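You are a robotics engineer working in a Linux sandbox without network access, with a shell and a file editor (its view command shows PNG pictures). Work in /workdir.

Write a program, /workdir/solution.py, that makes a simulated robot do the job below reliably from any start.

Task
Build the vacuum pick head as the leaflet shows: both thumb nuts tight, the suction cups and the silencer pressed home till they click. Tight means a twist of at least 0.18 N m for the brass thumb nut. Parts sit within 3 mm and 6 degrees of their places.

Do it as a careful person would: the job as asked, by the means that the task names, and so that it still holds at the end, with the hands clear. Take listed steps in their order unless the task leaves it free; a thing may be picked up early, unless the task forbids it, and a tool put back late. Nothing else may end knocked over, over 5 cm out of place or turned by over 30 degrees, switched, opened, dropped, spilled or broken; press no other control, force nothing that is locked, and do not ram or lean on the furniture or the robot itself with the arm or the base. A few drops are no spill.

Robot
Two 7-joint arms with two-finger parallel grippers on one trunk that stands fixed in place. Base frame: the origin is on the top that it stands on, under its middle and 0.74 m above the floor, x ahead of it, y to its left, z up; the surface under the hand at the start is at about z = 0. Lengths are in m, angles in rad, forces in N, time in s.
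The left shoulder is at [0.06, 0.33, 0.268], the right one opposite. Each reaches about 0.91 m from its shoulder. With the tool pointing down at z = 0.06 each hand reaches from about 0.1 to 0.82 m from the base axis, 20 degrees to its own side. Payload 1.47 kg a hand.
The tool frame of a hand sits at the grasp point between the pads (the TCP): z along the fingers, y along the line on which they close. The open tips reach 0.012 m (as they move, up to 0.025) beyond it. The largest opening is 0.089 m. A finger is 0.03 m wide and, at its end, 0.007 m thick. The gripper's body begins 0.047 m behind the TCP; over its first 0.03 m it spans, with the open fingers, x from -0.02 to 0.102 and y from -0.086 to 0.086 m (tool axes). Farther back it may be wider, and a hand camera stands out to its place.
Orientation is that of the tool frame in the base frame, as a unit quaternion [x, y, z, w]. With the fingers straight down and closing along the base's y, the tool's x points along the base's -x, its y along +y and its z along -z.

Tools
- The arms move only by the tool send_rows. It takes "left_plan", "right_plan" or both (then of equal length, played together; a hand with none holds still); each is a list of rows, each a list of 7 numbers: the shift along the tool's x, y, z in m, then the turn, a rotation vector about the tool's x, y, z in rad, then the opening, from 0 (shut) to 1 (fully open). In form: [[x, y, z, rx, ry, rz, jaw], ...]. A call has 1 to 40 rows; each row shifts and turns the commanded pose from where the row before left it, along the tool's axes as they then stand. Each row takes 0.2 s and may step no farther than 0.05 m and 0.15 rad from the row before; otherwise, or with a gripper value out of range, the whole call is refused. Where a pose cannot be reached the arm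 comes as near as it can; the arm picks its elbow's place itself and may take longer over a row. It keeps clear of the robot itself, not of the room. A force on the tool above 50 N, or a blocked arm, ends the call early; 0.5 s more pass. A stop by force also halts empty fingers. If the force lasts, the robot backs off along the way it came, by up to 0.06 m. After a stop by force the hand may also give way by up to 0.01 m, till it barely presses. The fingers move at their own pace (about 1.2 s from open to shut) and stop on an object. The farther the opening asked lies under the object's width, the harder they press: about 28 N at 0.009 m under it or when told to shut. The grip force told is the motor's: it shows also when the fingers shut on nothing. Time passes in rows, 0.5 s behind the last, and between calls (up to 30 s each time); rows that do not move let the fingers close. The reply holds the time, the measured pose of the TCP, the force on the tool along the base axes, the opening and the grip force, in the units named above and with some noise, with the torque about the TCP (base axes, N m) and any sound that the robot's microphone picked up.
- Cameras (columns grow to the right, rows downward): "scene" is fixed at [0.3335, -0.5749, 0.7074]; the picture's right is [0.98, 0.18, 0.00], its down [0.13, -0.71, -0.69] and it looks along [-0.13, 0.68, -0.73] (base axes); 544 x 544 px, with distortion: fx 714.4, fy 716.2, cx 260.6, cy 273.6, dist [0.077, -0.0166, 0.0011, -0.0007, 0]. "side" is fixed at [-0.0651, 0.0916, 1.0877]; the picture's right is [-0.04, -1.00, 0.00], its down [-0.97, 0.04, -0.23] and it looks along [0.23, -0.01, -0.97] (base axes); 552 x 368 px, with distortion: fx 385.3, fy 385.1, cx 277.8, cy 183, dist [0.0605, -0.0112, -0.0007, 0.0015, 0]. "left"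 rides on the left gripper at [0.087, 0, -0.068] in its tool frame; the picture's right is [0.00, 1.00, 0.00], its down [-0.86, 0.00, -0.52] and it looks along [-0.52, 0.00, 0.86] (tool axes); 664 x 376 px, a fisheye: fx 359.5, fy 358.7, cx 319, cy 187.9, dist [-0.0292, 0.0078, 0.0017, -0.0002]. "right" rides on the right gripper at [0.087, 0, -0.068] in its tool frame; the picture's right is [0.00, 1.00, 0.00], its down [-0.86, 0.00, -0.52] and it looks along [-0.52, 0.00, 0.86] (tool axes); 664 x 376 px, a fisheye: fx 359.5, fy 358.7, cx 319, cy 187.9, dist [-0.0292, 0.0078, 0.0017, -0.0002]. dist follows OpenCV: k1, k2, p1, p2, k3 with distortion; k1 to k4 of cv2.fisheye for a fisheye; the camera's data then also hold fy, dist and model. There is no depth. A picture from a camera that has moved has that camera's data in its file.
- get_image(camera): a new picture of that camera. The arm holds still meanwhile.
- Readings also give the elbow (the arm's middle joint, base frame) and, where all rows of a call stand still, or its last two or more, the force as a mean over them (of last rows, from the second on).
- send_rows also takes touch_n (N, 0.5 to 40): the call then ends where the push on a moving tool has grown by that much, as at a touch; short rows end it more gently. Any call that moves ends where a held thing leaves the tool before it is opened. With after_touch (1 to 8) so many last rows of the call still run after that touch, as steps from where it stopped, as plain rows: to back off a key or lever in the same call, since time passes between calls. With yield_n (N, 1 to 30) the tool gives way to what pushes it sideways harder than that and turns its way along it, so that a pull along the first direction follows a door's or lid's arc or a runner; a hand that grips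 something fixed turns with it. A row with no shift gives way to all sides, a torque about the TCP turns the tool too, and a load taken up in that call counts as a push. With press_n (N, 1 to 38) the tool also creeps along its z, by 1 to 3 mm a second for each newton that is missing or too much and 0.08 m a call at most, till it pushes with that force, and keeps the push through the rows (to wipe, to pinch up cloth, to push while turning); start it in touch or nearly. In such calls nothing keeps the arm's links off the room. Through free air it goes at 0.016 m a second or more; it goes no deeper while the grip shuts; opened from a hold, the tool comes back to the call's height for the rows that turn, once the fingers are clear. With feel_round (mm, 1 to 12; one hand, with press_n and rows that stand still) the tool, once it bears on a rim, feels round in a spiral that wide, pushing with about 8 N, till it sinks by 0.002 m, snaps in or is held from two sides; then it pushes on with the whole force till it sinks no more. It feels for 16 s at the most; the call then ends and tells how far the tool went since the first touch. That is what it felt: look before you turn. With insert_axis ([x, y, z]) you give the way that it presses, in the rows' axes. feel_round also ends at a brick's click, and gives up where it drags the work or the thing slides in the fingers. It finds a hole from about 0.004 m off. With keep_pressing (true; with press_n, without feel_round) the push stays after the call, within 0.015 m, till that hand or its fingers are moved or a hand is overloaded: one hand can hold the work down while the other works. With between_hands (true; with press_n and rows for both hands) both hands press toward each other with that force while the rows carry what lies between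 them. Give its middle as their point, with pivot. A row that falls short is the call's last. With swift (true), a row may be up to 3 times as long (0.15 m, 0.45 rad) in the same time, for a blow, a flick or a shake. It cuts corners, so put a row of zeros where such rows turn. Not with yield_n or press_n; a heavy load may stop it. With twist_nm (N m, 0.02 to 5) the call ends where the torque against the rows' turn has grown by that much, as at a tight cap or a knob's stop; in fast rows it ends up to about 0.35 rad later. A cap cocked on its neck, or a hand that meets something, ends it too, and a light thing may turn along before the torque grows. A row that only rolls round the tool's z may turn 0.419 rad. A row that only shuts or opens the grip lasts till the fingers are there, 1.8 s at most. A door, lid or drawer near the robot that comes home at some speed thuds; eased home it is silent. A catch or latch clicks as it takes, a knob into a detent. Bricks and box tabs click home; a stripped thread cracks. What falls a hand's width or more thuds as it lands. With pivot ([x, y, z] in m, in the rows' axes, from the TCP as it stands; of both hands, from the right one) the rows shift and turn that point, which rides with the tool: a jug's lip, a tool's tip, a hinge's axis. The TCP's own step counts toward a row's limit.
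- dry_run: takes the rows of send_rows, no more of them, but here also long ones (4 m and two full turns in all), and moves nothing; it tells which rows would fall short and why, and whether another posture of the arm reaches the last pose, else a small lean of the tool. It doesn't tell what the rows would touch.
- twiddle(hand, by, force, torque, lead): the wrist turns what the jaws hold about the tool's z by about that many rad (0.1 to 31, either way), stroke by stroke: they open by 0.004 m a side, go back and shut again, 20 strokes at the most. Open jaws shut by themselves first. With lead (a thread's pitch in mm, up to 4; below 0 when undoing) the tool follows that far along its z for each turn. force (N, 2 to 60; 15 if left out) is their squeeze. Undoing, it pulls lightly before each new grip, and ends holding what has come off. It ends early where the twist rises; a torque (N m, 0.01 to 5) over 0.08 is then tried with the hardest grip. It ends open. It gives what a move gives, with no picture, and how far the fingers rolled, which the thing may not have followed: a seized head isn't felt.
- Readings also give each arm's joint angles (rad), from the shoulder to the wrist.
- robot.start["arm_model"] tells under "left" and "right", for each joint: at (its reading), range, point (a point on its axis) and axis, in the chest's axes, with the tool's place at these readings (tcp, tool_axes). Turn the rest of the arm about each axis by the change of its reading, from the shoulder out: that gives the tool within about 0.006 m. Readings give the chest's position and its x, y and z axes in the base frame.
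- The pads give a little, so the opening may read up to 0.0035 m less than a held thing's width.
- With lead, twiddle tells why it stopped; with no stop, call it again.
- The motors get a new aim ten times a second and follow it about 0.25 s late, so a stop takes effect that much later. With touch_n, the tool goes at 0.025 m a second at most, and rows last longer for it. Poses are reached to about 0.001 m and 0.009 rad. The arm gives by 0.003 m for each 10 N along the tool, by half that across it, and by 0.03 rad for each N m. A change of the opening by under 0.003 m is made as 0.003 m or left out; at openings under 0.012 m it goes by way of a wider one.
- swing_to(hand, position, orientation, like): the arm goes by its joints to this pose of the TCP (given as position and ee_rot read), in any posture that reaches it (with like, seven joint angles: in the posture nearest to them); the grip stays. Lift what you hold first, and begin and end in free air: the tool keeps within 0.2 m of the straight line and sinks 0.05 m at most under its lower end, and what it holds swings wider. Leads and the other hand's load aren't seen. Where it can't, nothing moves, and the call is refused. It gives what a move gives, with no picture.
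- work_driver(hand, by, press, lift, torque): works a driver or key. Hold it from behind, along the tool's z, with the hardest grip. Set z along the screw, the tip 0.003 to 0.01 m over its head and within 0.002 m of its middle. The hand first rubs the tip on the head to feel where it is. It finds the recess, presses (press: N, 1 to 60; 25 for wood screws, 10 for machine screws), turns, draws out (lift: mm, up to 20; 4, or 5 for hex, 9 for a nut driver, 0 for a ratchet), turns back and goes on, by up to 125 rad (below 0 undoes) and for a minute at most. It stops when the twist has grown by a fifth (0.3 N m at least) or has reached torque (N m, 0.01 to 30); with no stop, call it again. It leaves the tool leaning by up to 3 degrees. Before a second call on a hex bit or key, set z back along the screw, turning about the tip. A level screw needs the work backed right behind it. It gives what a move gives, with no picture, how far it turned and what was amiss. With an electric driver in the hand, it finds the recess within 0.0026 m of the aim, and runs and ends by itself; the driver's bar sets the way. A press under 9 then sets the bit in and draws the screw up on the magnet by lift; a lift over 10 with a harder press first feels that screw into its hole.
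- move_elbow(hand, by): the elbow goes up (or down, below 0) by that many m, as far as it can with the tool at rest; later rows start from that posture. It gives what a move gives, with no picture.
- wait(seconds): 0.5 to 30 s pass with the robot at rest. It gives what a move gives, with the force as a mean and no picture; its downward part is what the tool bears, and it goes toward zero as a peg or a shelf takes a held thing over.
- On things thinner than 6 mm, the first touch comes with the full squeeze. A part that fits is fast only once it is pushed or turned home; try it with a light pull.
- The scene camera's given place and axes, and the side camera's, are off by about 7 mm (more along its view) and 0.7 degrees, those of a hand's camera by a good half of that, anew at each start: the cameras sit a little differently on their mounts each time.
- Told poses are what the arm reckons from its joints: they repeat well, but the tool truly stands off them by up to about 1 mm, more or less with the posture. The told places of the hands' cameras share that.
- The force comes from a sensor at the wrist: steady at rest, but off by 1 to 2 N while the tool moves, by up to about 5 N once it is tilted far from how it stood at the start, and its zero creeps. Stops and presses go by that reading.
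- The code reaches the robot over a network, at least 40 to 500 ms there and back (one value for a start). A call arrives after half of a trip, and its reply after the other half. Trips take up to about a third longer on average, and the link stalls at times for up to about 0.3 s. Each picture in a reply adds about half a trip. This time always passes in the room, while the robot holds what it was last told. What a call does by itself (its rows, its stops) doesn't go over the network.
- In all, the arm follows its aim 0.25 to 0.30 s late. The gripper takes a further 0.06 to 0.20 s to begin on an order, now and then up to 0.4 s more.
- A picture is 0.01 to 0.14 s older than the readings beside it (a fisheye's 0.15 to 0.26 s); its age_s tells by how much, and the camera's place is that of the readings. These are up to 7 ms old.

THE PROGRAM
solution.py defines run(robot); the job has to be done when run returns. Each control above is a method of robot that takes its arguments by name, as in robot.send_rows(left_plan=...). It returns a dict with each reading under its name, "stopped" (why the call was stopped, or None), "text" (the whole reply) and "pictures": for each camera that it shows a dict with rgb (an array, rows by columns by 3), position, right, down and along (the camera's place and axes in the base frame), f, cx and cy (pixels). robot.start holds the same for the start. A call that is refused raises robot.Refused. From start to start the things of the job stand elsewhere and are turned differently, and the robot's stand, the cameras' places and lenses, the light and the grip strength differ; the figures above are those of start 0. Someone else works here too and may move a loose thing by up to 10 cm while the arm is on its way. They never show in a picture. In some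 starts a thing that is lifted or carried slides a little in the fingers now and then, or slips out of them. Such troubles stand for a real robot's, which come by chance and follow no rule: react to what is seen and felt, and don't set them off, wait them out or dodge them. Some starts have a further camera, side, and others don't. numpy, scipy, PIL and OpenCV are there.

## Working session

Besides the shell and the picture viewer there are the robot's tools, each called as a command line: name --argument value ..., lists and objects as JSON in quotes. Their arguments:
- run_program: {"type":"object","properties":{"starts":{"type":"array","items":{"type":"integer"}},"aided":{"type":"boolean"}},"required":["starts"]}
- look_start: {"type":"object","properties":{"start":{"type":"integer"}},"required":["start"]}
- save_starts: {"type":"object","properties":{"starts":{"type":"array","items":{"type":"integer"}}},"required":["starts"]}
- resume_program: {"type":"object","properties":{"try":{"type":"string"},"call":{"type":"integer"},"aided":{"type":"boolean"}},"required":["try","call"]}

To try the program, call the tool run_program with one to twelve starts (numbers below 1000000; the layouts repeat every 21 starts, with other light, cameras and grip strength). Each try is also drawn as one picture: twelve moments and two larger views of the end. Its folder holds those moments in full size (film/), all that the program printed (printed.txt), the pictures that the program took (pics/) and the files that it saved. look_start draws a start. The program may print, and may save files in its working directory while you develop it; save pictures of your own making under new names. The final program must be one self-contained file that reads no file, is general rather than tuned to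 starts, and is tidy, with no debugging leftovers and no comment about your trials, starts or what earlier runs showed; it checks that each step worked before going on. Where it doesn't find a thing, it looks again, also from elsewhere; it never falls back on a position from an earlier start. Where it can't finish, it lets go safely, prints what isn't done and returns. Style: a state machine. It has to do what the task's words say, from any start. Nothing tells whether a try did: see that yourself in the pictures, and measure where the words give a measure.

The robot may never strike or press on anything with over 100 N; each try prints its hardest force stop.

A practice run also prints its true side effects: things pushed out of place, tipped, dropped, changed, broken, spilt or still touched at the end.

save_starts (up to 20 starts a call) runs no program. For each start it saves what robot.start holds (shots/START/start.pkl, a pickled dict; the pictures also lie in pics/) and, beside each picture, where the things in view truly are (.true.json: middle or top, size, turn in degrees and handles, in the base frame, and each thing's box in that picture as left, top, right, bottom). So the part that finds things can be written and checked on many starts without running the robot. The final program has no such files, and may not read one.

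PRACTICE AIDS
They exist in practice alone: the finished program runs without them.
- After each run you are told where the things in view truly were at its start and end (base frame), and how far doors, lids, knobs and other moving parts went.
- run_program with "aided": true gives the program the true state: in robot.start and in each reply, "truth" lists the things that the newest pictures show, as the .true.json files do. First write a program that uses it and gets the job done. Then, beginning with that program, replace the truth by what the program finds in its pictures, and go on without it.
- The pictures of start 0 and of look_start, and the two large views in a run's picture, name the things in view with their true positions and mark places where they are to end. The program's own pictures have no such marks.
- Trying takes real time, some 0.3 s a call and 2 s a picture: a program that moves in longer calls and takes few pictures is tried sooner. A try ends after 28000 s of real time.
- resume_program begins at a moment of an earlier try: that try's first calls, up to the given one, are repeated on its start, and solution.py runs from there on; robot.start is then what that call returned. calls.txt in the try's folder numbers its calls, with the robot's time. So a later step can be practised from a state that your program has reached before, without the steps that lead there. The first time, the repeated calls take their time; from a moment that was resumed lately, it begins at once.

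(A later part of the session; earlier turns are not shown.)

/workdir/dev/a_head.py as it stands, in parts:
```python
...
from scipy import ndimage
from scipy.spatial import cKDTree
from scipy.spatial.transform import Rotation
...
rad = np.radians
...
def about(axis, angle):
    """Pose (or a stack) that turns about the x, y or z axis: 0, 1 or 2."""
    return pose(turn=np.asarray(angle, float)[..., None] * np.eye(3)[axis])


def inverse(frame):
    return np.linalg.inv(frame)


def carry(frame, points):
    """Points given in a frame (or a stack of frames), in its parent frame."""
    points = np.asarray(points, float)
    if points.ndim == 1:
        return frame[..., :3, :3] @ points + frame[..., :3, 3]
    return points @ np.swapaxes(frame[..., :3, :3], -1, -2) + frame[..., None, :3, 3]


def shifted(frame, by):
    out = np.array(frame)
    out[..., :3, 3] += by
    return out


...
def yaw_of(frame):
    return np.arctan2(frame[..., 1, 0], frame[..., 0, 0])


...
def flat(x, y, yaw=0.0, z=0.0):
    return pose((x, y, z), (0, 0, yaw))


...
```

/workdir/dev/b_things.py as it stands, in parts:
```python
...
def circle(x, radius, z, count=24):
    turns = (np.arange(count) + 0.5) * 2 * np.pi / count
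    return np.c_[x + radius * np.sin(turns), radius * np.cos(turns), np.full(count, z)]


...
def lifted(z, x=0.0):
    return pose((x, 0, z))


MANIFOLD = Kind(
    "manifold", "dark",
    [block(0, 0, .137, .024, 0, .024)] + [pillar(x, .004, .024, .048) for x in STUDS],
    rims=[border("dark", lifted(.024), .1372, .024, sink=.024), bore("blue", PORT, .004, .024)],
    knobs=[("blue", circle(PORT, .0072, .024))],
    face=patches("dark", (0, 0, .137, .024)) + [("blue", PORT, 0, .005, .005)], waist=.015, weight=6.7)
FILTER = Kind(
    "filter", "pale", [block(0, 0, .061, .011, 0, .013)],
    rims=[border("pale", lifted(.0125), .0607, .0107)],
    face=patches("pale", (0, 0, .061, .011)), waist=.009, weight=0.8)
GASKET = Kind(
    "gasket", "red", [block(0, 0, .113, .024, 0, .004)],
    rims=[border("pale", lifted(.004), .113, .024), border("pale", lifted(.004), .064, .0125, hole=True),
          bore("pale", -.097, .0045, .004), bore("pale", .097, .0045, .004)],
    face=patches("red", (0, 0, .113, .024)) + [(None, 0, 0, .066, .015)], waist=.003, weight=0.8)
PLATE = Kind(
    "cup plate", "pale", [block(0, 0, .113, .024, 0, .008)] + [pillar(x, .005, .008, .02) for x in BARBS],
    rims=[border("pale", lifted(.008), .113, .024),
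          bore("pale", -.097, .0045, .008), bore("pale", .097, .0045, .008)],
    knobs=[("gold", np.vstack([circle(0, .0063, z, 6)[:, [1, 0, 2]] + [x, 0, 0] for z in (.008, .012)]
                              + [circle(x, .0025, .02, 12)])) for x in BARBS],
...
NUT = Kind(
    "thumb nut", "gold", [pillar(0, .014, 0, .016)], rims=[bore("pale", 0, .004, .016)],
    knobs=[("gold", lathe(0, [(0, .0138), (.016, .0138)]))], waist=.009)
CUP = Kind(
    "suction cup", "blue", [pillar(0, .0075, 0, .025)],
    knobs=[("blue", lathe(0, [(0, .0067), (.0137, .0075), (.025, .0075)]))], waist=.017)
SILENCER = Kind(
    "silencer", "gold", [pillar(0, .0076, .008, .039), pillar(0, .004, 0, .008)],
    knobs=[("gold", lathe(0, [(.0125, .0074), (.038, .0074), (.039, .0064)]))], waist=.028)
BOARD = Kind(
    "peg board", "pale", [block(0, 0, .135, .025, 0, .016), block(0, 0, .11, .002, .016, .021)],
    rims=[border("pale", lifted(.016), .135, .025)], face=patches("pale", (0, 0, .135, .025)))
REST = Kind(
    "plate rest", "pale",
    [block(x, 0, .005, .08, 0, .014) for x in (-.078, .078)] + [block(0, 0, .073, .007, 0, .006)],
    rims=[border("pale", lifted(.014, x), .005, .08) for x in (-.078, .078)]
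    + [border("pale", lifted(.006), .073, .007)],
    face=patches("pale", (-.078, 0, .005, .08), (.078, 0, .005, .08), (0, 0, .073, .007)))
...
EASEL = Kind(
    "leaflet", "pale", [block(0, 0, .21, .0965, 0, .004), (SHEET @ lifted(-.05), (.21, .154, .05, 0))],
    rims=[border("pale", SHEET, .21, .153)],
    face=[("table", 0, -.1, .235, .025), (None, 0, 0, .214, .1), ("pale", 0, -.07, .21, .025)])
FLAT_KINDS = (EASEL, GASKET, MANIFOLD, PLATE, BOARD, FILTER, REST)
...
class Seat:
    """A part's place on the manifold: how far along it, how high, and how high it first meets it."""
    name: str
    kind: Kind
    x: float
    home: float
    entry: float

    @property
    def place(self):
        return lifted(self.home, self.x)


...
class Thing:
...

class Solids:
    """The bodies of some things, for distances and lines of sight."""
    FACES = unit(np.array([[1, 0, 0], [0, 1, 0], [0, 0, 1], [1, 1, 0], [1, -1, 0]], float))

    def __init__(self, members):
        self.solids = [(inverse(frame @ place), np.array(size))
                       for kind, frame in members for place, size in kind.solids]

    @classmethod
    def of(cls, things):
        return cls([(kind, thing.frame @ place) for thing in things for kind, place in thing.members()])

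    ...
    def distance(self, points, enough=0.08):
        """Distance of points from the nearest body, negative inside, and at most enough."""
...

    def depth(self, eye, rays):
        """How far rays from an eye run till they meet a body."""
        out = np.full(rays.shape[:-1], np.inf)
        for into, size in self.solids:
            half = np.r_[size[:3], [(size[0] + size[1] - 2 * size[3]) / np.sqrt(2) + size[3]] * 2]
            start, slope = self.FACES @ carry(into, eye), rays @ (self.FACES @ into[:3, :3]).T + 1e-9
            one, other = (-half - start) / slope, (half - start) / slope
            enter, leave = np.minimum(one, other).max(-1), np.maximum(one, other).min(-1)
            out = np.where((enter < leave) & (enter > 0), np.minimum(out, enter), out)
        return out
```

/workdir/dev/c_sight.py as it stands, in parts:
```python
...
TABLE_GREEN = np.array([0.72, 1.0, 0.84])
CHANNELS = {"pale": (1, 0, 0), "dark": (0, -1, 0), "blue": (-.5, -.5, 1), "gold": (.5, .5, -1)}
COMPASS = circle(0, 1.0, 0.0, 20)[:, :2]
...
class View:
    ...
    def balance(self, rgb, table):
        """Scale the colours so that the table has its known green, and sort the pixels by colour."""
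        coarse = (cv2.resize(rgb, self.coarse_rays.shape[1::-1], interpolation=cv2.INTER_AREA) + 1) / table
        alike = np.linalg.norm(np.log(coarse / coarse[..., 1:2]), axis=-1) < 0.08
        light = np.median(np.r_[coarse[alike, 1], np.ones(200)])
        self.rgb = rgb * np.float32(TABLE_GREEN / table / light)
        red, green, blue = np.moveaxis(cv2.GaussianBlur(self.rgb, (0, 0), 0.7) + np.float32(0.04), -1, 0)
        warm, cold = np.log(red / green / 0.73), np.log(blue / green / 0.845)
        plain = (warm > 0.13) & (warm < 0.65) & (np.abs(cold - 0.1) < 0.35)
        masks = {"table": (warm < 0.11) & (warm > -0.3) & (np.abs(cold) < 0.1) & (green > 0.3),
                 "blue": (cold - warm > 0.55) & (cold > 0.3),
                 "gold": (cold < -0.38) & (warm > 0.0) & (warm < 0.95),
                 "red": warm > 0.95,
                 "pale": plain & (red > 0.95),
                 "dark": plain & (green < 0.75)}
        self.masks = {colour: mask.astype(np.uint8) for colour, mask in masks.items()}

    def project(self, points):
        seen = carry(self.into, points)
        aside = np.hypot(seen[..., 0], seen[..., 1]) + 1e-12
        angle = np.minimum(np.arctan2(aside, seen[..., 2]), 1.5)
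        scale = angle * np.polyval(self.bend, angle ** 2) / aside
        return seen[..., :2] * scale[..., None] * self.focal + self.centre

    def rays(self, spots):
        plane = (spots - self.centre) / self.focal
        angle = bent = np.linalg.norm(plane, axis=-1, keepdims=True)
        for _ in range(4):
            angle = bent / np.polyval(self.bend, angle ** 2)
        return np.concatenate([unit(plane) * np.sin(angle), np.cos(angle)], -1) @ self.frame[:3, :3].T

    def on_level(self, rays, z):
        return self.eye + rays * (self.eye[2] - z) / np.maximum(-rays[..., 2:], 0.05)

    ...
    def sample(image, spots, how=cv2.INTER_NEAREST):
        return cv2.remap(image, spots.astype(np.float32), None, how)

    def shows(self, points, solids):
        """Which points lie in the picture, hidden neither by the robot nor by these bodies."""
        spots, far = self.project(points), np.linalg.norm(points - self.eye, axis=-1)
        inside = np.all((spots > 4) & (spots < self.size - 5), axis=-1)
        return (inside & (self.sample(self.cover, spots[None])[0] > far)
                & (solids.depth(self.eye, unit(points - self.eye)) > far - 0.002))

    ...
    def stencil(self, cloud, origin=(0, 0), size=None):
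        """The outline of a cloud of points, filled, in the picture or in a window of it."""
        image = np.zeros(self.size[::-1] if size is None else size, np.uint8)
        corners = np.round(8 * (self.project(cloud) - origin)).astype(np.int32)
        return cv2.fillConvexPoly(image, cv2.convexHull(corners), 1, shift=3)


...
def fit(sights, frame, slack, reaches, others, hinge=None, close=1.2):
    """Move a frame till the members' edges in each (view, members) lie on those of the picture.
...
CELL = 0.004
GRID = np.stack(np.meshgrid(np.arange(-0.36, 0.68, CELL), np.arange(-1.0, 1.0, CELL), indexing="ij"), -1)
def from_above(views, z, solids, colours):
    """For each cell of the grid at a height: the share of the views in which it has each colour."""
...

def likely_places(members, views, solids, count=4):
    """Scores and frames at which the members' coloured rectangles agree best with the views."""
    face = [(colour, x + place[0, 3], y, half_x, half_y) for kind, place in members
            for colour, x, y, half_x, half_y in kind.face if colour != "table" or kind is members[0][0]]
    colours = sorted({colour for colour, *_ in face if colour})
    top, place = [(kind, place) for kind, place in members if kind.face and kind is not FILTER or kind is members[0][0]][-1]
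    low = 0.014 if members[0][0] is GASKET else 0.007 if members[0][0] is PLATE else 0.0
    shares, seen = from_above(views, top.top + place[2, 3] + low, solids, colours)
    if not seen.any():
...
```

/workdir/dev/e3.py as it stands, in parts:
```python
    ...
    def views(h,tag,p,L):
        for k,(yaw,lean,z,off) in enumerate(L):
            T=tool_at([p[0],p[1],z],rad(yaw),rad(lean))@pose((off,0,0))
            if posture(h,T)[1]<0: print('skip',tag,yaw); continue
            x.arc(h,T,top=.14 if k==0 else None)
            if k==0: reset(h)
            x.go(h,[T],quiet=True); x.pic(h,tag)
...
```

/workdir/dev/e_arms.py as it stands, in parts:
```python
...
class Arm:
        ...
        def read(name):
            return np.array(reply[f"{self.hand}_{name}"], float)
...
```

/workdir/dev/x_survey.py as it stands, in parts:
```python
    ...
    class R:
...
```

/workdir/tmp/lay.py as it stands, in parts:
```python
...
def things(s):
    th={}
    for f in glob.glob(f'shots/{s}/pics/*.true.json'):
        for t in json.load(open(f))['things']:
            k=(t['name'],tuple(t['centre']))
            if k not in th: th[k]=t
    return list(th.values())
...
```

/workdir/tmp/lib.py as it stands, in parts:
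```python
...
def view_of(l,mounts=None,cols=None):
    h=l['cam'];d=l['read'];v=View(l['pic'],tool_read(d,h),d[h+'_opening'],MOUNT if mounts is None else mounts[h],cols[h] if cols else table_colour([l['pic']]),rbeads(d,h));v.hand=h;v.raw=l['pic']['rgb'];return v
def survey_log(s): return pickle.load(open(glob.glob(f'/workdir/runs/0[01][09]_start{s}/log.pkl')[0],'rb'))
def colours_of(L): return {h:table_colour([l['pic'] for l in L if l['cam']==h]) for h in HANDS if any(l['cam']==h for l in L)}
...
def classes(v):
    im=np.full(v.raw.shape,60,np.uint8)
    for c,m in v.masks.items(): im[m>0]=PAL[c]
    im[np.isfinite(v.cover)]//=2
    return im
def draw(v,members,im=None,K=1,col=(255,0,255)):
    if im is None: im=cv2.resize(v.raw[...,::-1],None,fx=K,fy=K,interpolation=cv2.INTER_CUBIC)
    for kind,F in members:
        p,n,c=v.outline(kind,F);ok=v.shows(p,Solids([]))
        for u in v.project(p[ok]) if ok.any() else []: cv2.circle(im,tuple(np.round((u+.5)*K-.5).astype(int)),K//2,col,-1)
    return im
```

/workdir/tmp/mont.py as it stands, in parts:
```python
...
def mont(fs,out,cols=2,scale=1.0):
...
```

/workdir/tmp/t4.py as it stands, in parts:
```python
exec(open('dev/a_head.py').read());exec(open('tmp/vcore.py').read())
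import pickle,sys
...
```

```bash
cd /workdir; python - <<'E'
s=open('dev/c_sight.py').read()
a=s.index("def likely_places")
s=s[:a]+'''def likely_places(thing, views, solids, count=4):
    """The frames at which a thing's coloured rectangles agree best with the views."""
    members = [(kind, place) for kind, place in thing.members() if kind.face]
    face = [(colour, x + place[0, 3], y, half_x, half_y) for kind, place in members
            for colour, x, y, half_x, half_y in kind.face if kind is thing.kind or colour not in (None, "table")]
    colours = sorted({colour for colour, *_ in face if colour})
    level = 0.007 if thing.kind in (GASKET, PLATE) else 0.0
    shares, seen = from_above(views, level + max(kind.top + place[2, 3] for kind, place in members), solids, colours)
    if not seen.any():
        return []
    window = ndimage.find_objects(seen.astype(int))[0]
    layers = {colour: (share - shares[thing.kind.colour if colour == "table" else "table"])[window]
              for colour, share in shares.items()}
    for colour in {"blue", "gold"} & set(colours):
        layers[colour] = np.minimum(2 * cv2.dilate(shares[colour][window], np.ones((3, 3))), 1)
    span = int(max(np.hypot(abs(x) + half_x, abs(y) + half_y) for _, x, y, half_x, half_y in face) / CELL) + 1
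    cells = np.dstack(np.mgrid[-span:span + 1, -span:span + 1]) * CELL
    yaws = rad(np.arange(0, 360 if thing.kind in (MANIFOLD, EASEL) else 180, 5))
    scores = []
    for yaw in yaws:
        local, paint = cells @ about(2, yaw)[:2, :2], np.full(cells.shape[:2], -1)
        for colour, x, y, half_x, half_y in face:
            inside = np.all(np.abs(local - [x, y]) <= [half_x, half_y], axis=-1)
            paint[inside] = colours.index(colour) if colour else -1
        kernels = [(colour, np.float32(paint == n)) for n, colour in enumerate(colours) if n in paint]
        scores.append(sum(cv2.filter2D(layers[colour], -1, kernel / kernel.sum(), borderType=cv2.BORDER_CONSTANT)
                          for colour, kernel in kernels) / len(kernels))
    best, turn = np.max(scores, axis=0), np.argmax(scores, axis=0)
    out = []
    while len(out) < count and best.max() > 0.25:
        cell = np.unravel_index(np.argmax(best), best.shape)
        out.append(flat(*GRID[window][cell], yaws[turn[cell]], level))
        best[np.linalg.norm(GRID[window] - GRID[window][cell], axis=-1) < 0.03] = -1
    return out


def fit_flat(thing, frame, views, others, reaches):
    """Fit a flat thing; one that may lie aslant is laid level if it nearly is."""
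    sights, close = [(view, thing.members()) for view in views], 1.4 if len(views) == 1 else 2.2
    if thing.kind in (GASKET, PLATE):
        found = fit(sights, frame, (.01, .01, .008, .25, .06, .06), reaches, others, close=close)
        level = min((0.0, REST.top), key=lambda z: abs(z - found.frame[2, 3]))
        if abs(found.frame[2, 3] - level) > 0.003 or found.frame[2, 2] < np.cos(0.05):
            return found
        frame, reaches = flat(*found.frame[:2, 3], yaw_of(found.frame), level), reaches[-2:]
    elif frame[2, 2] > np.cos(0.05):
        frame = flat(*frame[:2, 3], yaw_of(frame), frame[2, 3] * (frame[2, 3] > 0.004))
    return fit(sights, frame, (.01, .01, .0005, .002, .002, .06), reaches, others, close=close)


# ------------------------------------------------------- finding round parts

ROUND_KINDS = {"gold": (NUT, SILENCER), "blue": (CUP,)}


def knob_stencil(view, members, colour):
    out = np.zeros(view.size[::-1], np.uint8)
    for kind, frame in members:
        for cloud in (cloud for knob_colour, cloud in kind.knobs if knob_colour == colour):
            out |= view.stencil(carry(frame, cloud))
    return out


def grown(mask, by):
    return cv2.dilate(mask, cv2.getStructuringElement(cv2.MORPH_ELLIPSE, (2 * by + 1,) * 2))


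def best_round(view, colour, spot, evidence, members):
    """The round part, standing or lying on the table or on something, that covers the colour at a spot best."""
    ray, solids = view.rays(spot), Solids(members)
    reach = int(0.026 * view.focal[0] / np.linalg.norm(view.on_level(ray, 0.02) - view.eye)) + 3
    window = spot + np.dstack(np.meshgrid(*[np.arange(-2 * reach, 2 * reach + 1)] * 2))
    evidence = view.sample(evidence, window)
    depth = np.minimum(solids.depth(view.eye, view.rays(window)), view.sample(view.cover, window))
    supports = [(0.0, None)] + [(frame[2, 3] + kind.top, Solids([(kind, frame)])) for kind, frame in members]
    best = (0.0, None)
    for level, support in supports:
        if support and (level > 0.045 or support.distance(view.on_level(ray, level + 0.01)) > 0.025):
            continue
        shown = depth > np.linalg.norm(view.on_level(ray, level + 0.012) - view.eye) - 0.004
        signs = np.float32(evidence * shown)
        for kind in ROUND_KINDS[colour]:
            cloud = kind.knobs[0][1]
            for quarters, yaw in [(0, 0.0)] + [(1, yaw) for yaw in rad(np.arange(0, 180, 20))]:
                place = about(2, yaw) @ resting(kind, quarters)
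                centre = carry(place, cloud.mean(axis=0))
                points = carry(place, cloud) - centre + view.on_level(ray, level + centre[2])
                inner = view.stencil(points, spot - reach, (2 * reach + 1,) * 2)
                scores = (cv2.matchTemplate(signs, np.float32(inner), cv2.TM_CCORR) - 0.5 * cv2.matchTemplate(
                    np.maximum(signs, 0), np.float32(grown(inner, 2) - inner), cv2.TM_CCORR))
                _, score, _, (column, row) = cv2.minMaxLoc(scores)
                foot = view.on_level(view.rays(spot + [column - reach, row - reach]), level + centre[2]) - centre
                score *= (0.9 if quarters else 1.0) * (0.96 if support else 1.0)
                thing = Thing(kind, shifted(place, foot))
                if (score > best[0] and solids.distance(thing.middle) > 0.003
                        and (not support or support.distance(foot) < 0.002)):
                    covered = signs[row:row + 2 * reach + 1, column:column + 2 * reach + 1][inner > 0]
                    best = (score, (thing, np.mean(covered > 0), np.mean(covered < 0)))
    return best[1]


def round_parts(view, colour, members, area):
    """The loose round parts of a colour that a view shows within an area, besides the known members."""
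    known = {each: knob_stencil(view, members, each) for each in ROUND_KINDS}
    unexplained = view.masks[colour] * area * (1 - grown(known[colour], 2))
    neutral = view.masks["gold" if colour == "blue" else "blue"] | known[colour]
    found = []
    for _ in range(14):
        thickness = cv2.distanceTransform(unexplained, cv2.DIST_L2, 3)
        _, most, _, spot = cv2.minMaxLoc(thickness)
        if most < 2.5:
            break
        evidence = np.where(unexplained, 1.0, np.where(neutral | view.masks[colour], 0.0, -1.0))
        thing, covered, bare = best_round(view, colour, np.array(spot, float), evidence, members) or (None, 0, 1)
        used = cv2.circle(np.zeros_like(unexplained), spot, int(2 * most), 1, -1)
        if covered > 0.4 and bare < 0.4 * covered:
            lying = attitude(thing) == 1
            edges = fit([(view, thing.members())], thing.frame, (.003, .003, 0, 0, 0, .3 * lying), (4, 2),
                        Solids(members), stance(thing), close=1.5)
            thing.frame = edges.frame
            thing.seen_from = np.linalg.norm(thing.middle - view.eye) / min(covered + bare + 0.15, 1.0) ** 2
            thing.debug = (covered, bare, edges.quality)
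            if edges.quality > 0.3:
                found.append(thing)
                members = members + thing.placed()
                used = grown(knob_stencil(view, thing.placed(), colour), 2)
        unexplained[used > 0] = 0
    return found


# ------------------------------------------------------------ what is known

class World:
    """Where the table and the things on it were last seen."""

    def __init__(self, views):
        self.things = []
        shares, _ = from_above(views, 0.0, Solids([]), ["table"])
        green = ndimage.binary_opening(shares["table"] > 0.6, iterations=3)
        labels, _ = ndimage.label(green)
        sizes = np.bincount(labels[green])
        self.edges = ConvexHull(GRID[green & (sizes[labels] > 0.15 * sizes.max())]).equations
        self.missing = [Thing(kind, np.eye(4)) for kind in FLAT_KINDS]
        for thing in list(self.missing):
            self.search(thing, views, Solids.of(self.things))
        for view in views:
            self.note_round_parts(view, [])

    def of_kind(self, *kinds):
        return [thing for thing in self.things if thing.kind in kinds]

    def without(self, *things):
        return [thing for thing in self.things if thing not in things]

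    def inland(self, points):
        """How far points lie inside the table's edges."""
        return -np.max(points[..., :2] @ self.edges[:, :2].T + self.edges[:, 2], axis=-1)

    def search(self, thing, views, others):
        """Look for a flat thing all over some views, and note it if it is there."""
        fits = [fit_flat(thing, frame, views, others, (12, 8, 4, 3))
                for frame in likely_places(thing, views, others)]
        fits = [found for found in fits if found.shown > 0.2 and others.distance(
            carry(found.frame, (0, 0, thing.kind.top)), 0.01) > -0.001 and self.inland(found.frame[:3, 3]) > -0.2]
        best = max(fits, key=lambda found: found.quality, default=None)
        thing.debug = best
        if best and best.quality > 0.55:
            thing.frame = best.frame
            thing.seen_from = 2 * min(np.linalg.norm(thing.middle - view.eye) for view in views)
            self.missing.remove(thing)
            self.things.append(thing)

    def note_round_parts(self, view, held):
        """Keep the round parts that are hidden here or known better, and find all others anew."""
        flats = [thing for thing in self.things if not thing.kind.round]
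        solids = Solids.of(flats + held)
        ground = view.on_level(view.coarse_rays, 0.012)
        far = np.linalg.norm(ground - view.eye, axis=-1)
        area = (self.inland(ground) > -0.015) & (far < 0.7) & (solids.depth(view.eye, view.coarse_rays) > 0.7 * far)
        area = cv2.resize(np.uint8(area), view.size, interpolation=cv2.INTER_NEAREST)
        for colour, kinds in ROUND_KINDS.items():
            doubtful = []
            for thing in self.of_kind(*kinds):
                far = np.linalg.norm(thing.middle - view.eye)
                points = carry(thing.frame, thing.kind.knobs[0][1])
                if far < 0.65 and view.shows(points, solids).mean() > 0.8:
                    share = view.masks[colour][knob_stencil(view, thing.placed(), colour) > 0].mean()
                    if share < 0.5 or far < 1.2 * thing.seen_from:
                        self.things.remove(thing)
                        doubtful += [thing] * int(share > 0.5)
            members = [member for thing in self.things + held for member in thing.placed()]
            found = round_parts(view, colour, members, area)
            self.things += found + [old for old in doubtful
                                    if all(np.linalg.norm(old.middle - new.middle) > 0.025 for new in found)]
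'''
open('dev/c_sight.py','w').write(s)

s=open('dev/b_things.py').read()
s=s.replace('''    @property
    def middle(self):''','''    def placed(self):
        return [(kind, self.frame @ place) for kind, place in self.members()]

    @property
    def middle(self):''')
s=s.replace("return cls([(kind, thing.frame @ place) for thing in things for kind, place in thing.members()])","return cls([member for thing in things for member in thing.placed()])")
s=s.replace('''class Solids:''','''def resting(kind, quarters):
    """A part's frame over the point below its middle, tipped by so many quarter turns."""
    height = kind.width if quarters % 2 else kind.top
    return lifted(height / 2) @ about(1, quarters * np.pi / 2) @ lifted(-kind.top / 2)


def attitude(thing):
    """Whether it stands (0), lies (1) or stands on its head (2)."""
    return int(round(np.arccos(np.clip(thing.frame[2, 2], -1, 1)) / (np.pi / 2)))


def stance(thing):
    """The upright frame below its middle."""
    return thing.frame @ inverse(resting(thing.kind, attitude(thing)))


class Solids:''')
a=s.index("    def depth(self")
s=s[:a]+'''    def depth(self, eye, rays):
        """How far rays from an eye run till they meet a body."""
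        spread = rays.reshape(-1, 3)
        out = np.full(len(spread), np.inf)
        for into, size in self.solids:
            start = carry(into, eye)
            near = np.flatnonzero((spread @ (start @ into[:3, :3])) ** 2 > start @ start - size[:3] @ size[:3])
            if len(near):
                half = np.r_[size[:3], [(size[0] + size[1] - 2 * size[3]) / np.sqrt(2) + size[3]] * 2]
                start, slope = self.FACES @ start, spread[near] @ (self.FACES @ into[:3, :3]).T + 1e-9
                one, other = (-half - start) / slope, (half - start) / slope
                enter, leave = np.minimum(one, other).max(-1), np.maximum(one, other).min(-1)
                out[near] = np.minimum(out[near], np.where((enter < leave) & (enter > 0), enter, np.inf))
        return out.reshape(rays.shape[:-1])
'''
open('dev/b_things.py','w').write(s)
s=open('dev/a_head.py').read()
s=s.replace("from scipy.spatial import cKDTree","from scipy.spatial import ConvexHull, cKDTree")
open('dev/a_head.py','w').write(s)
E
cat >> tmp/lib.py <<'E'
NAMES={'vacuum manifold':MANIFOLD,'sintered filter':FILTER,'hard gasket':GASKET,'cup plate':PLATE,'brass thumb nut':NUT,'suction cup':CUP,'plug-in silencer':SILENCER,'peg board':BOARD,'plate rest':REST,'pick head leaflet':EASEL}
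def truth_of(L):
    T={}
    for l in L:
        for t in l['truth'] or []:
            if t['name'] in NAMES: T[(t['name'],tuple(np.round(t['centre'][:2],2)))]=t
    return list(T.values())
def compare(things,T,tol=.004):
    out=[];left=list(things);errs=[]
    for t in T:
        k=NAMES[t['name']];c=np.array(t['centre'])
        mid=lambda x:carry(x.frame,(0,0,t['size'][2]/2 if not k.round else k.top/2))
        cand=[x for x in left if x.kind is k and np.linalg.norm(mid(x)-c)<.03]
        if not cand: out.append(f"MISS {k.name}{c.tolist()}");continue
        x=min(cand,key=lambda x:np.linalg.norm(mid(x)-c));left.remove(x);e=mid(x)-c;errs.append((k,e))
        per=360 if k in(MANIFOLD,EASEL) else 180
        dy=0 if k.round else (np.degrees(yaw_of(x.frame))-t['yaw']+per/2)%per-per/2
        dt=np.degrees(np.arccos(np.clip(x.frame[2,2],-1,1)))-t['tilt']
        if np.linalg.norm(e)>tol or abs(dy)>2 or abs(dt)>5: out.append(f"{k.name} e{(e*1e3).round().astype(int).tolist()} y{dy:.0f} t{dt:.0f}/{t['tilt']}")
    out+=[f"EXTRA {x.kind.name}{x.middle.round(3).tolist()}" for x in left]
    return out,errs
E
cat > tmp/t14.py <<'E'
exec(open('tmp/lib.py').read())
M=pickle.load(open('tmp/mounts.pkl','rb'))
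S=[int(a) for a in sys.argv[1:]] or range(21,42)
for s in S:
    L=survey_log(s);C=colours_of(L);t=time.time();V=[view_of(l,M[s],C) for l in L];w=World(V);t=time.time()-t
    print(s,f'{t:.1f}s',' '.join(f"{x.kind.name[:3]}{x.debug.quality:.2f}" if x.debug else x.kind.name[:3]+'-' for x in w.things+w.missing if not x.kind.round),compare(w.things,truth_of(L))[0])
if len(S)==1:
    ims=[]
    for v in V:
        im=draw(v,[m for x in w.things for m in x.placed()],K=2);ims.append(cv2.resize(im,None,fx=.5,fy=.5,interpolation=cv2.INTER_AREA))
    mont(ims,'tmp/m.png',2);mont([classes(v) for v in V],'tmp/m1.png',2,.7)
E
OMP_NUM_THREADS=1 python tmp/t14.py
```

```text
21 8.8s lea0.76 gas0.97 man0.86 cup0.91 peg0.99 fil0.96 pla0.86 []
22 8.3s lea0.77 gas0.97 man0.81 cup0.92 peg0.99 fil0.79 pla0.93 ['thumb nut e[6, -1, 6] y0 t90/0', 'thumb nut e[0, -3, 6] y0 t90/0', 'suction cup e[-2, 6, -4] y0 t90/0']
23 8.2s lea0.69 gas0.95 man0.87 cup0.97 peg0.98 fil0.76 pla0.91 ['thumb nut e[1, -3, 6] y0 t90/0']
24 8.1s lea0.89 gas0.97 man0.91 cup1.00 peg0.99 fil0.99 pla0.95 ['thumb nut e[4, 3, 6] y0 t90/0', 'MISS thumb nut[0.242, 0.197, 0.008]', 'EXTRA silencer[0.249, 0.192, 0.008]']
25 8.8s lea0.88 gas0.98 man0.93 cup0.97 peg0.90 fil0.96 pla0.92 ['suction cup e[-6, -8, -4] y0 t90/0']
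26 9.1s lea0.92 gas0.94 man0.96 cup0.93 peg0.88 fil0.77 pla0.87 ['thumb nut e[4, -3, 6] y0 t90/0', 'EXTRA leaflet[-0.176, 0.167, 0.002]']
27 8.9s gas0.96 man0.99 cup0.98 peg0.99 fil0.99 pla0.90 lea0.25 []
28 10.1s lea0.90 gas0.97 man0.92 cup0.98 peg0.99 fil0.99 pla0.92 ['MISS thumb nut[0.059, -0.192, 0.008]', 'thumb nut e[-2, 11, 6] y0 t90/0']
29 9.7s lea0.91 gas0.98 man0.91 cup0.92 peg0.99 fil0.99 pla0.87 []
30 8.7s lea0.91 gas0.98 man0.85 cup0.89 peg0.99 fil0.89 pla0.83 ['silencer e[3, -3, -1] y0 t0/0']
31 7.9s lea0.74 gas0.96 man0.85 cup0.92 peg0.79 fil0.99 pla0.72 ['gasket e[1, -2, -4] y0 t1/0', 'cup plate e[1, -1, -4] y0 t1/0']
32 8.7s lea0.89 gas0.97 man0.82 cup0.99 peg0.99 fil0.99 pla0.89 ['MISS thumb nut[0.079, 0.053, 0.008]', 'suction cup e[-5, 3, -15] y0 t0/0', 'MISS suction cup[0.223, -0.006, 0.028]']
33 7.9s lea0.93 gas0.95 man0.86 cup0.93 peg0.99 fil0.99 pla0.91 ['suction cup e[4, 1, 6] y0 t-87/87']
34 8.2s lea0.80 gas0.98 man0.77 cup0.89 peg0.99 fil0.98 pla0.91 ['suction cup e[3, -3, 1] y0 t0/0']
35 7.2s lea0.80 gas0.96 man0.81 cup0.99 peg0.95 fil0.87 pla0.84 []
36 8.1s lea0.98 gas0.97 man0.83 cup0.97 peg0.88 fil0.95 pla0.88 ['MISS thumb nut[0.082, -0.053, 0.008]', 'thumb nut e[-1, 4, 0] y0 t0/0']
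37 8.4s lea0.75 gas0.97 man0.92 cup0.97 peg0.98 fil0.99 pla0.89 ['thumb nut e[1, -4, 6] y0 t90/0', 'suction cup e[7, 0, -4] y0 t90/0', 'MISS suction cup[0.229, -0.716, 0.012]']
38 7.6s lea0.73 gas0.98 man0.88 cup0.97 peg0.99 fil0.98 pla0.94 []
39 7.9s lea0.74 gas0.97 man0.75 cup0.93 peg0.71 fil0.99 pla0.65 ['gasket e[-1, 2, -4] y0 t1/0', 'cup plate e[0, 2, -3] y-0 t1/0', 'thumb nut e[8, 11, 6] y0 t90/0']
40 7.4s gas0.92 man0.92 cup0.95 peg0.98 fil0.99 pla0.91 lea0.18 ['thumb nut e[5, -4, 6] y0 t90/0', 'thumb nut e[-1, -6, 6] y0 t90/0', 'MISS leaflet[-0.163, 0.142, 0.133]']
41 8.1s lea0.89 gas0.98 man0.81 cup0.91 peg0.98 fil0.89 pla0.63 ['cup plate e[1, 2, -4] y-0 t0/0', 'MISS thumb nut[0.113, -0.19, 0.008]', 'MISS thumb nut[0.211, -0.242, 0.008]', 'EXTRA silencer[0.217, -0.246, 0.008]', 'EXTRA silencer[0.119, -0.195, 0.008]']
```

```bash
cd /workdir; cat > tmp/t15.py <<'E'
exec(open('tmp/lib.py').read())
M=pickle.load(open('tmp/mounts.pkl','rb'))
ims=[]
for s,x,y in [(22,.059,-.444),(24,.242,.197),(28,.059,-.192),(36,.082,-.053),(41,.113,-.19),(40,.261,.318),(32,.079,.053),(32,.223,-.006),(37,.22,-.716),(33,.149,.541)]:
    L=survey_log(s);C=colours_of(L);V=[view_of(l,M[s],C) for l in L];p=np.array([[x,y,.01]])
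    V=sorted([v for v in V if v.shows(p,Solids([]))[0]],key=lambda v:np.linalg.norm(v.eye-p))[:3];row=[]
    for v in V:
        u=v.project(p)[0]
        for im in (v.raw[...,::-1].copy(),classes(v)): row.append(cv2.resize(cv2.getRectSubPix(im,(48,48),tuple(u)),None,fx=3,fy=3,interpolation=cv2.INTER_NEAREST))
    ims+=row+[np.zeros((144,144,3),np.uint8)]*(6-len(row))
mont(ims,'tmp/m.png',12)
E
python tmp/t15.py
```

```text
(no output)
```

View /workdir/tmp/m.png

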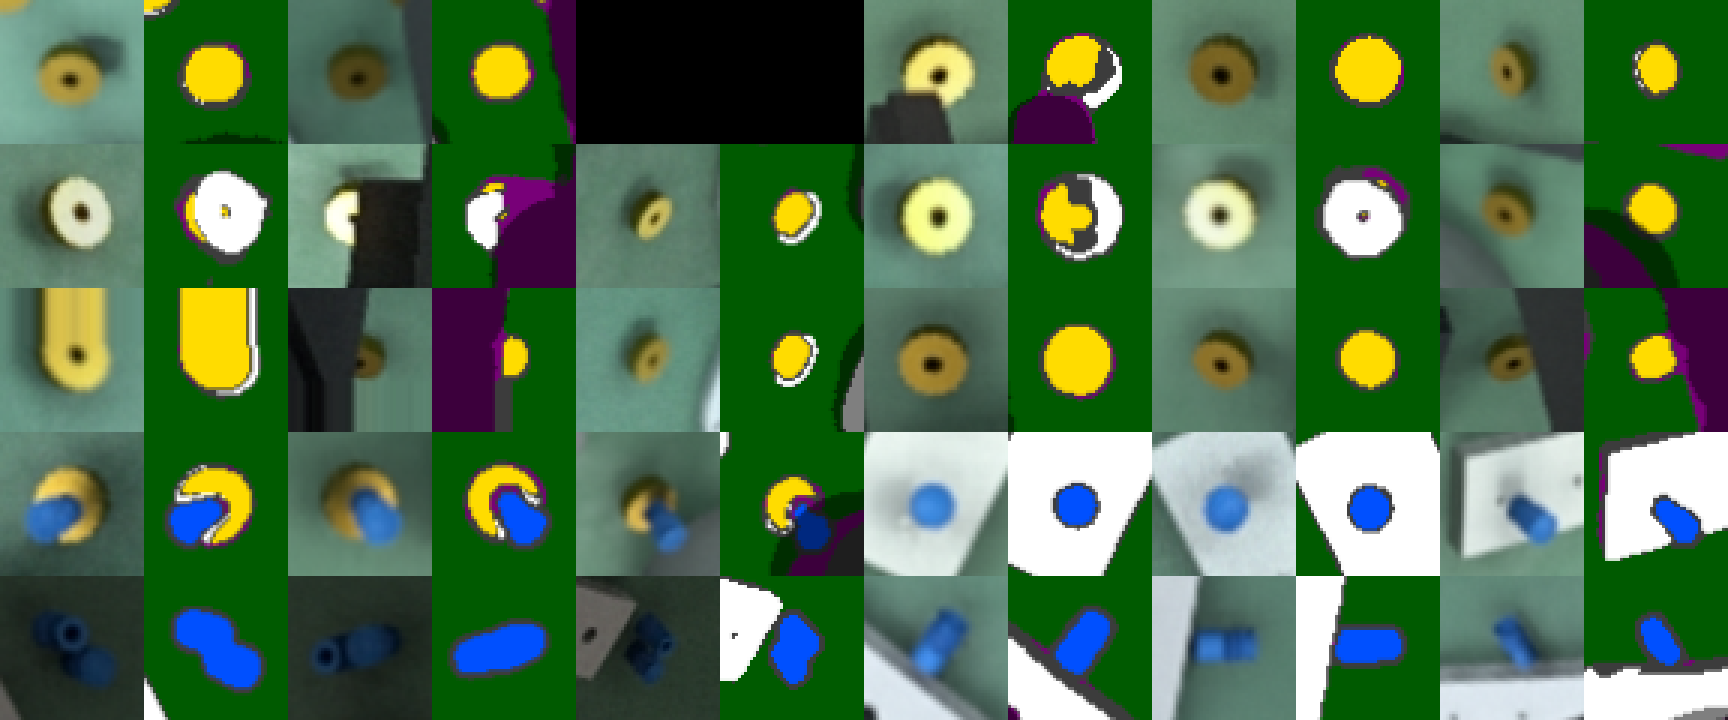

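```bash
cd /workdir; cat > tmp/t16.py <<'E'
exec(open('tmp/lib.py').read())
M=pickle.load(open('tmp/mounts.pkl','rb'));R={NUT:[],SILENCER:[]}
for s in range(21,42):
    L=survey_log(s);C=colours_of(L);V=[view_of(l,M[s],C) for l in L];T=truth_of(L)
    for t in T:
        k=NAMES[t['name']]
        if k not in R: continue
        F=flat(*t['centre'][:2]);p=carry(F,k.knobs[0][1])
        for v in V:
            if v.shows(p,Solids([])).all() and np.linalg.norm(v.eye-p[0])<.62:
                m=cv2.erode(v.stencil(p),np.ones((3,3)))>0;c=v.rgb[m]+.04
                if (v.masks['table'][m]).mean()>.3: continue
                R[k].append(np.median(np.c_[np.log(c[:,0]/c[:,1]/.73),np.log(c[:,2]/c[:,1]/.845),c[:,1]],0))
for k,r in R.items(): print(k.name,len(r));print(np.percentile(r,[0,2,10,50,90,98,100],0).round(2).T)
im=np.full((500,800,3),255,np.uint8)
for k,c in((NUT,(0,0,255)),(SILENCER,(255,0,0))):
    for w,cold,g in R[k]: cv2.circle(im,(int(-cold*300+50),int(480-g*170)),2,c,-1)
cv2.imwrite('tmp/m.png',im)
E
python tmp/t16.py
```

```text
thumb nut 105
[[ 0.32  0.33  0.38  0.48  0.51  0.51  0.57]
 [-1.05 -0.86 -0.8  -0.74 -0.52 -0.28 -0.01]
 [ 0.55  0.6   0.69  0.95  1.55  1.76  1.9 ]]
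silencer 54
[[ 0.37  0.39  0.42  0.45  0.48  0.48  0.5 ]
 [-1.37 -1.21 -1.17 -1.11 -1.04 -0.99 -0.97]
 [ 0.92  0.94  1.02  1.23  1.44  1.5   1.53]]
```

View /workdir/tmp/m.png

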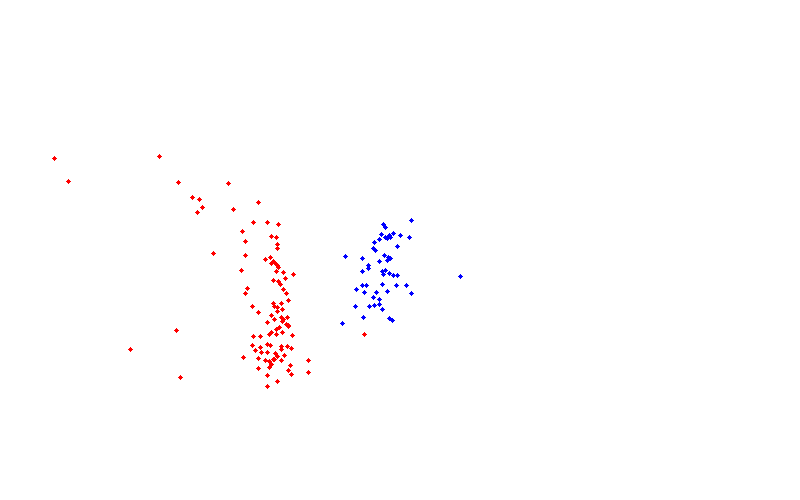

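```bash
cd /workdir; python - <<'E'
s=open('dev/c_sight.py').read()
s=s.replace('"gold": (.5, .5, -1)','"gold": (1, -.6, -.4)')
s=s.replace('''                 "gold": (cold < -0.38) & (warm > 0.0) & (warm < 0.95),
''','''                 "gold": (cold < -0.3) & (warm > 0.0) & (warm < 0.95),
                 "yellow": cold < -0.92,
                 "glare": (warm > 0.2) & (warm < 0.65) & (cold < 0.2) & (red > 1.2),
''')
a=s.index("def grown");b=s.index("# ------------------------------------------------------------ what is known")
s=s[:a]+'''def disc(radius):
    return cv2.getStructuringElement(cv2.MORPH_ELLIPSE, (2 * radius + 1,) * 2)


def best_round(view, kinds, spot, coloured, plain, members):
    """The round part that best covers the coloured pixels at a spot and spares the plain ones.

    It may stand or lie, on the table or on a member. With it come the shares of both that it covers.
    """
    ray, solids = view.rays(spot), Solids(members)
    reach = int(0.026 * view.focal[0] / np.linalg.norm(view.on_level(ray, 0.02) - view.eye)) + 3
    window = spot + np.dstack(np.meshgrid(*[np.arange(-2 * reach, 2 * reach + 1)] * 2))
    depth = np.minimum(solids.depth(view.eye, view.rays(window)), view.sample(view.cover, window))
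    coloured, plain, yellow = (view.sample(mask, window) for mask in (coloured, plain, view.masks["yellow"]))
    signs = coloured - np.float32(plain)
    yellow = yellow[2 * reach - 2:2 * reach + 3, 2 * reach - 2:2 * reach + 3].mean()
    supports = [(0.0, None)] + [(frame[2, 3] + kind.top, Solids([(kind, frame)])) for kind, frame in members]
    best = (0.0, None, 0.0, 1.0)
    for level, support in supports:
        if support and (level > 0.045 or support.distance(view.on_level(ray, level + 0.01)) > 0.025):
            continue
        shown = signs * (depth > np.linalg.norm(view.on_level(ray, level + 0.012) - view.eye) - 0.004)
        for kind, (quarters, yaw) in itertools.product(kinds, ATTITUDES):
            place = about(2, yaw) @ resting(kind, quarters)
            cloud = carry(place, kind.knobs[0][1])
            centre = cloud.mean(axis=0)
            inner = view.stencil(cloud - centre + view.on_level(ray, level + centre[2]),
                                 spot - reach, (2 * reach + 1,) * 2)
            near, wide = cv2.dilate(inner, disc(1)), cv2.dilate(inner, disc(3))
            scores = (cv2.matchTemplate(np.maximum(shown, 0), np.float32(0.5 * inner + near - 0.5 * wide), cv2.TM_CCORR)
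                      + cv2.matchTemplate(np.minimum(shown, 0), np.float32(inner), cv2.TM_CCORR))
            _, score, _, (column, row) = cv2.minMaxLoc(scores)
            score *= (1 - quarters * (0.25 if kind is NUT else 0.07)) * (0.96 if support else 1.0)
            score *= 1 - 0.3 * abs(yellow - (kind is SILENCER))
            foot = view.on_level(view.rays(spot + [column - reach, row - reach]), level + centre[2]) - centre
            thing = Thing(kind, shifted(place, foot))
            if (score > best[0] and solids.distance(thing.middle) > 0.003
                    and (not support or support.distance(foot) < 0.002)):
                covered = shown[row:row + 2 * reach + 1, column:column + 2 * reach + 1][inner > 0]
                best = (score, thing, np.mean(covered > 0), np.mean(covered < 0))
    return best[1:]


def round_parts(view, colour, mask, members):
    """The loose round parts that show in a colour's mask, besides the known members."""
    known = cv2.dilate(knob_stencil(view, members, colour), disc(2))
    plain = 1 - cv2.dilate(view.masks["gold"] | view.masks["blue"] | mask, disc(1))
    coloured, found = mask * (1 - known), []
    untried = cv2.morphologyEx(coloured, cv2.MORPH_CLOSE, disc(1))
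    for _ in range(14):
        _, thickness, _, spot = cv2.minMaxLoc(cv2.distanceTransform(untried, cv2.DIST_L2, 3))
        if thickness < 2.5:
            break
        cv2.circle(untried, spot, int(2 * thickness), 0, -1)
        thing, covered, bare = best_round(view, ROUND_KINDS[colour], np.array(spot, float), coloured, plain, members)
        if covered > 0.35 and bare < 0.25 * covered:
            edges = fit([(view, thing.members())], thing.frame, (.003, .003, 0, 0, 0, .3 * attitude(thing)), (4, 2),
                        Solids(members), stance(thing), close=1.5)
            thing.frame = edges.frame
            thing.seen_from = np.linalg.norm(thing.middle - view.eye) / min(covered + bare + 0.15, 1.0) ** 2
            thing.debug = (covered, bare, edges.quality)
            if edges.quality > 0.3:
                found.append(thing)
                members = members + thing.placed()
                used = cv2.dilate(knob_stencil(view, thing.placed(), colour), disc(2)) > 0
                coloured[used] = untried[used] = 0
    return found


'''+s[b:]
s=s.replace('''ROUND_KINDS = {"gold": (NUT, SILENCER), "blue": (CUP,)}
''','''ROUND_KINDS = {"gold": (NUT, SILENCER), "blue": (CUP,)}
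ATTITUDES = [(0, 0.0)] + [(1, yaw) for yaw in rad(np.arange(0, 180, 20))]
''')
a=s.index("    def note_round_parts")
s=s[:a]+'''    def note_round_parts(self, view, held):
        """Keep the round parts that are hidden here or known better, and find all others anew."""
        solids = Solids.of([thing for thing in self.things if not thing.kind.round] + held)
        ground, depth = view.on_level(view.coarse_rays, 0.012), solids.depth(view.eye, view.coarse_rays)
        far = np.linalg.norm(ground - view.eye, axis=-1)
        area, open_table = (cv2.resize(np.uint8(cells), view.size, interpolation=cv2.INTER_NEAREST) for cells in (
            (self.inland(ground) > -0.015) & (far < 0.7) & (depth > 0.7 * far),
            ndimage.binary_erosion(np.isinf(depth), iterations=2, border_value=1)))
        glare = view.masks["glare"] * open_table * np.isinf(view.cover)
        for colour, mask in (("gold", view.masks["gold"] | glare), ("blue", view.masks["blue"])):
            doubtful = []
            for thing in self.of_kind(*ROUND_KINDS[colour]):
                far = np.linalg.norm(thing.middle - view.eye)
                if far < 0.65 and view.shows(carry(thing.frame, thing.kind.knobs[0][1]), solids).mean() > 0.8:
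                    inside = knob_stencil(view, thing.placed(), colour) > 0
                    there = mask[inside].mean() > 0.3 and view.masks["table"][inside].mean() < 0.3
                    if not there or far < 1.2 * thing.seen_from:
                        self.things.remove(thing)
                        doubtful += [thing] * int(there)
            members = [member for thing in self.things + held for member in thing.placed()]
            found = round_parts(view, colour, mask * area, members)
            for old in doubtful:
                rivals = [new for new in found if np.linalg.norm(old.middle - new.middle) < 0.025]
                if all(new.seen_from > 1.2 * old.seen_from for new in rivals):
                    found = [new for new in found if new not in rivals] + [old]
            self.things += found
'''
open('dev/c_sight.py','w').write(s)
E
sed -i "s/' '.join(f\"{x.kind.name\[:3\]}.*not x.kind.round),//" tmp/t14.py; export OMP_NUM_THREADS=1; python tmp/t14.py $(seq 21 31) > tmp/o0 & python tmp/t14.py $(seq 32 41) > tmp/o1; wait; cat tmp/o0 tmp/o1
```

```text
21 9.8s []
22 9.0s []
23 9.5s []
24 10.0s []
25 9.8s []
26 8.9s ['EXTRA leaflet[-0.176, 0.167, 0.002]']
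27 8.6s ['EXTRA thumb nut[-0.224, -0.369, 0.008]']
28 8.9s []
29 8.5s []
30 10.9s ['silencer e[3, -4, -1] y0 t0/0']
31 8.3s ['gasket e[1, -2, -4] y0 t1/0', 'cup plate e[1, -1, -4] y0 t1/0']
32 10.4s ['MISS thumb nut[0.079, 0.053, 0.008]', 'suction cup e[-6, 1, -15] y0 t0/0', 'EXTRA silencer[0.083, 0.05, 0.008]']
33 8.8s ['suction cup e[4, 1, 6] y0 t-87/87']
34 10.6s []
35 8.4s []
36 9.7s []
37 9.7s ['MISS thumb nut[0.059, -0.246, 0.008]', 'suction cup e[3, -3, -4] y0 t90/0', 'MISS suction cup[0.229, -0.716, 0.012]', 'EXTRA silencer[0.07, -0.252, 0.019]']
38 8.4s ['suction cup e[0, 4, 1] y0 t0/0']
39 8.8s ['gasket e[-1, 2, -4] y0 t1/0', 'cup plate e[0, 2, -3] y-0 t1/0', 'thumb nut e[4, 4, 0] y0 t0/0']
40 9.1s ['MISS leaflet[-0.163, 0.142, 0.133]']
41 10.8s ['cup plate e[1, 1, -4] y-0 t0/0']
```

```bash
cd /workdir; export OMP_NUM_THREADS=1; python tmp/t14.py 40; python - <<'E'
import cv2
a=cv2.imread('tmp/m.png');cv2.imwrite('tmp/m2.png',cv2.resize(a,None,fx=.6,fy=.6,interpolation=cv2.INTER_AREA))
E
python tmp/t14.py 27; python - <<'E'
import cv2,numpy as np
a=cv2.imread('tmp/m.png');cv2.imwrite('tmp/m.png',np.hstack([cv2.imread('tmp/m2.png'),cv2.resize(a,None,fx=.6,fy=.6,interpolation=cv2.INTER_AREA)]))
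E
```

```text
40 8.1s ['MISS leaflet[-0.163, 0.142, 0.133]']
27 8.2s ['EXTRA thumb nut[-0.224, -0.369, 0.008]']Traceback (most recent call last):
  File "/workdir/tmp/t14.py", line 11, in <module>
    mont(ims,'tmp/m.png',2);mont([classes(v) for v in V],'tmp/m1.png',2,.7)
                                  ~~~~~~~^^^
  File "<string>", line 15, in classes
KeyError: 'yellow'
Traceback (most recent call last):
  File "/workdir/tmp/t14.py", line 11, in <module>
    mont(ims,'tmp/m.png',2);mont([classes(v) for v in V],'tmp/m1.png',2,.7)
                                  ~~~~~~~^^^
  File "<string>", line 15, in classes
KeyError: 'yellow'
```

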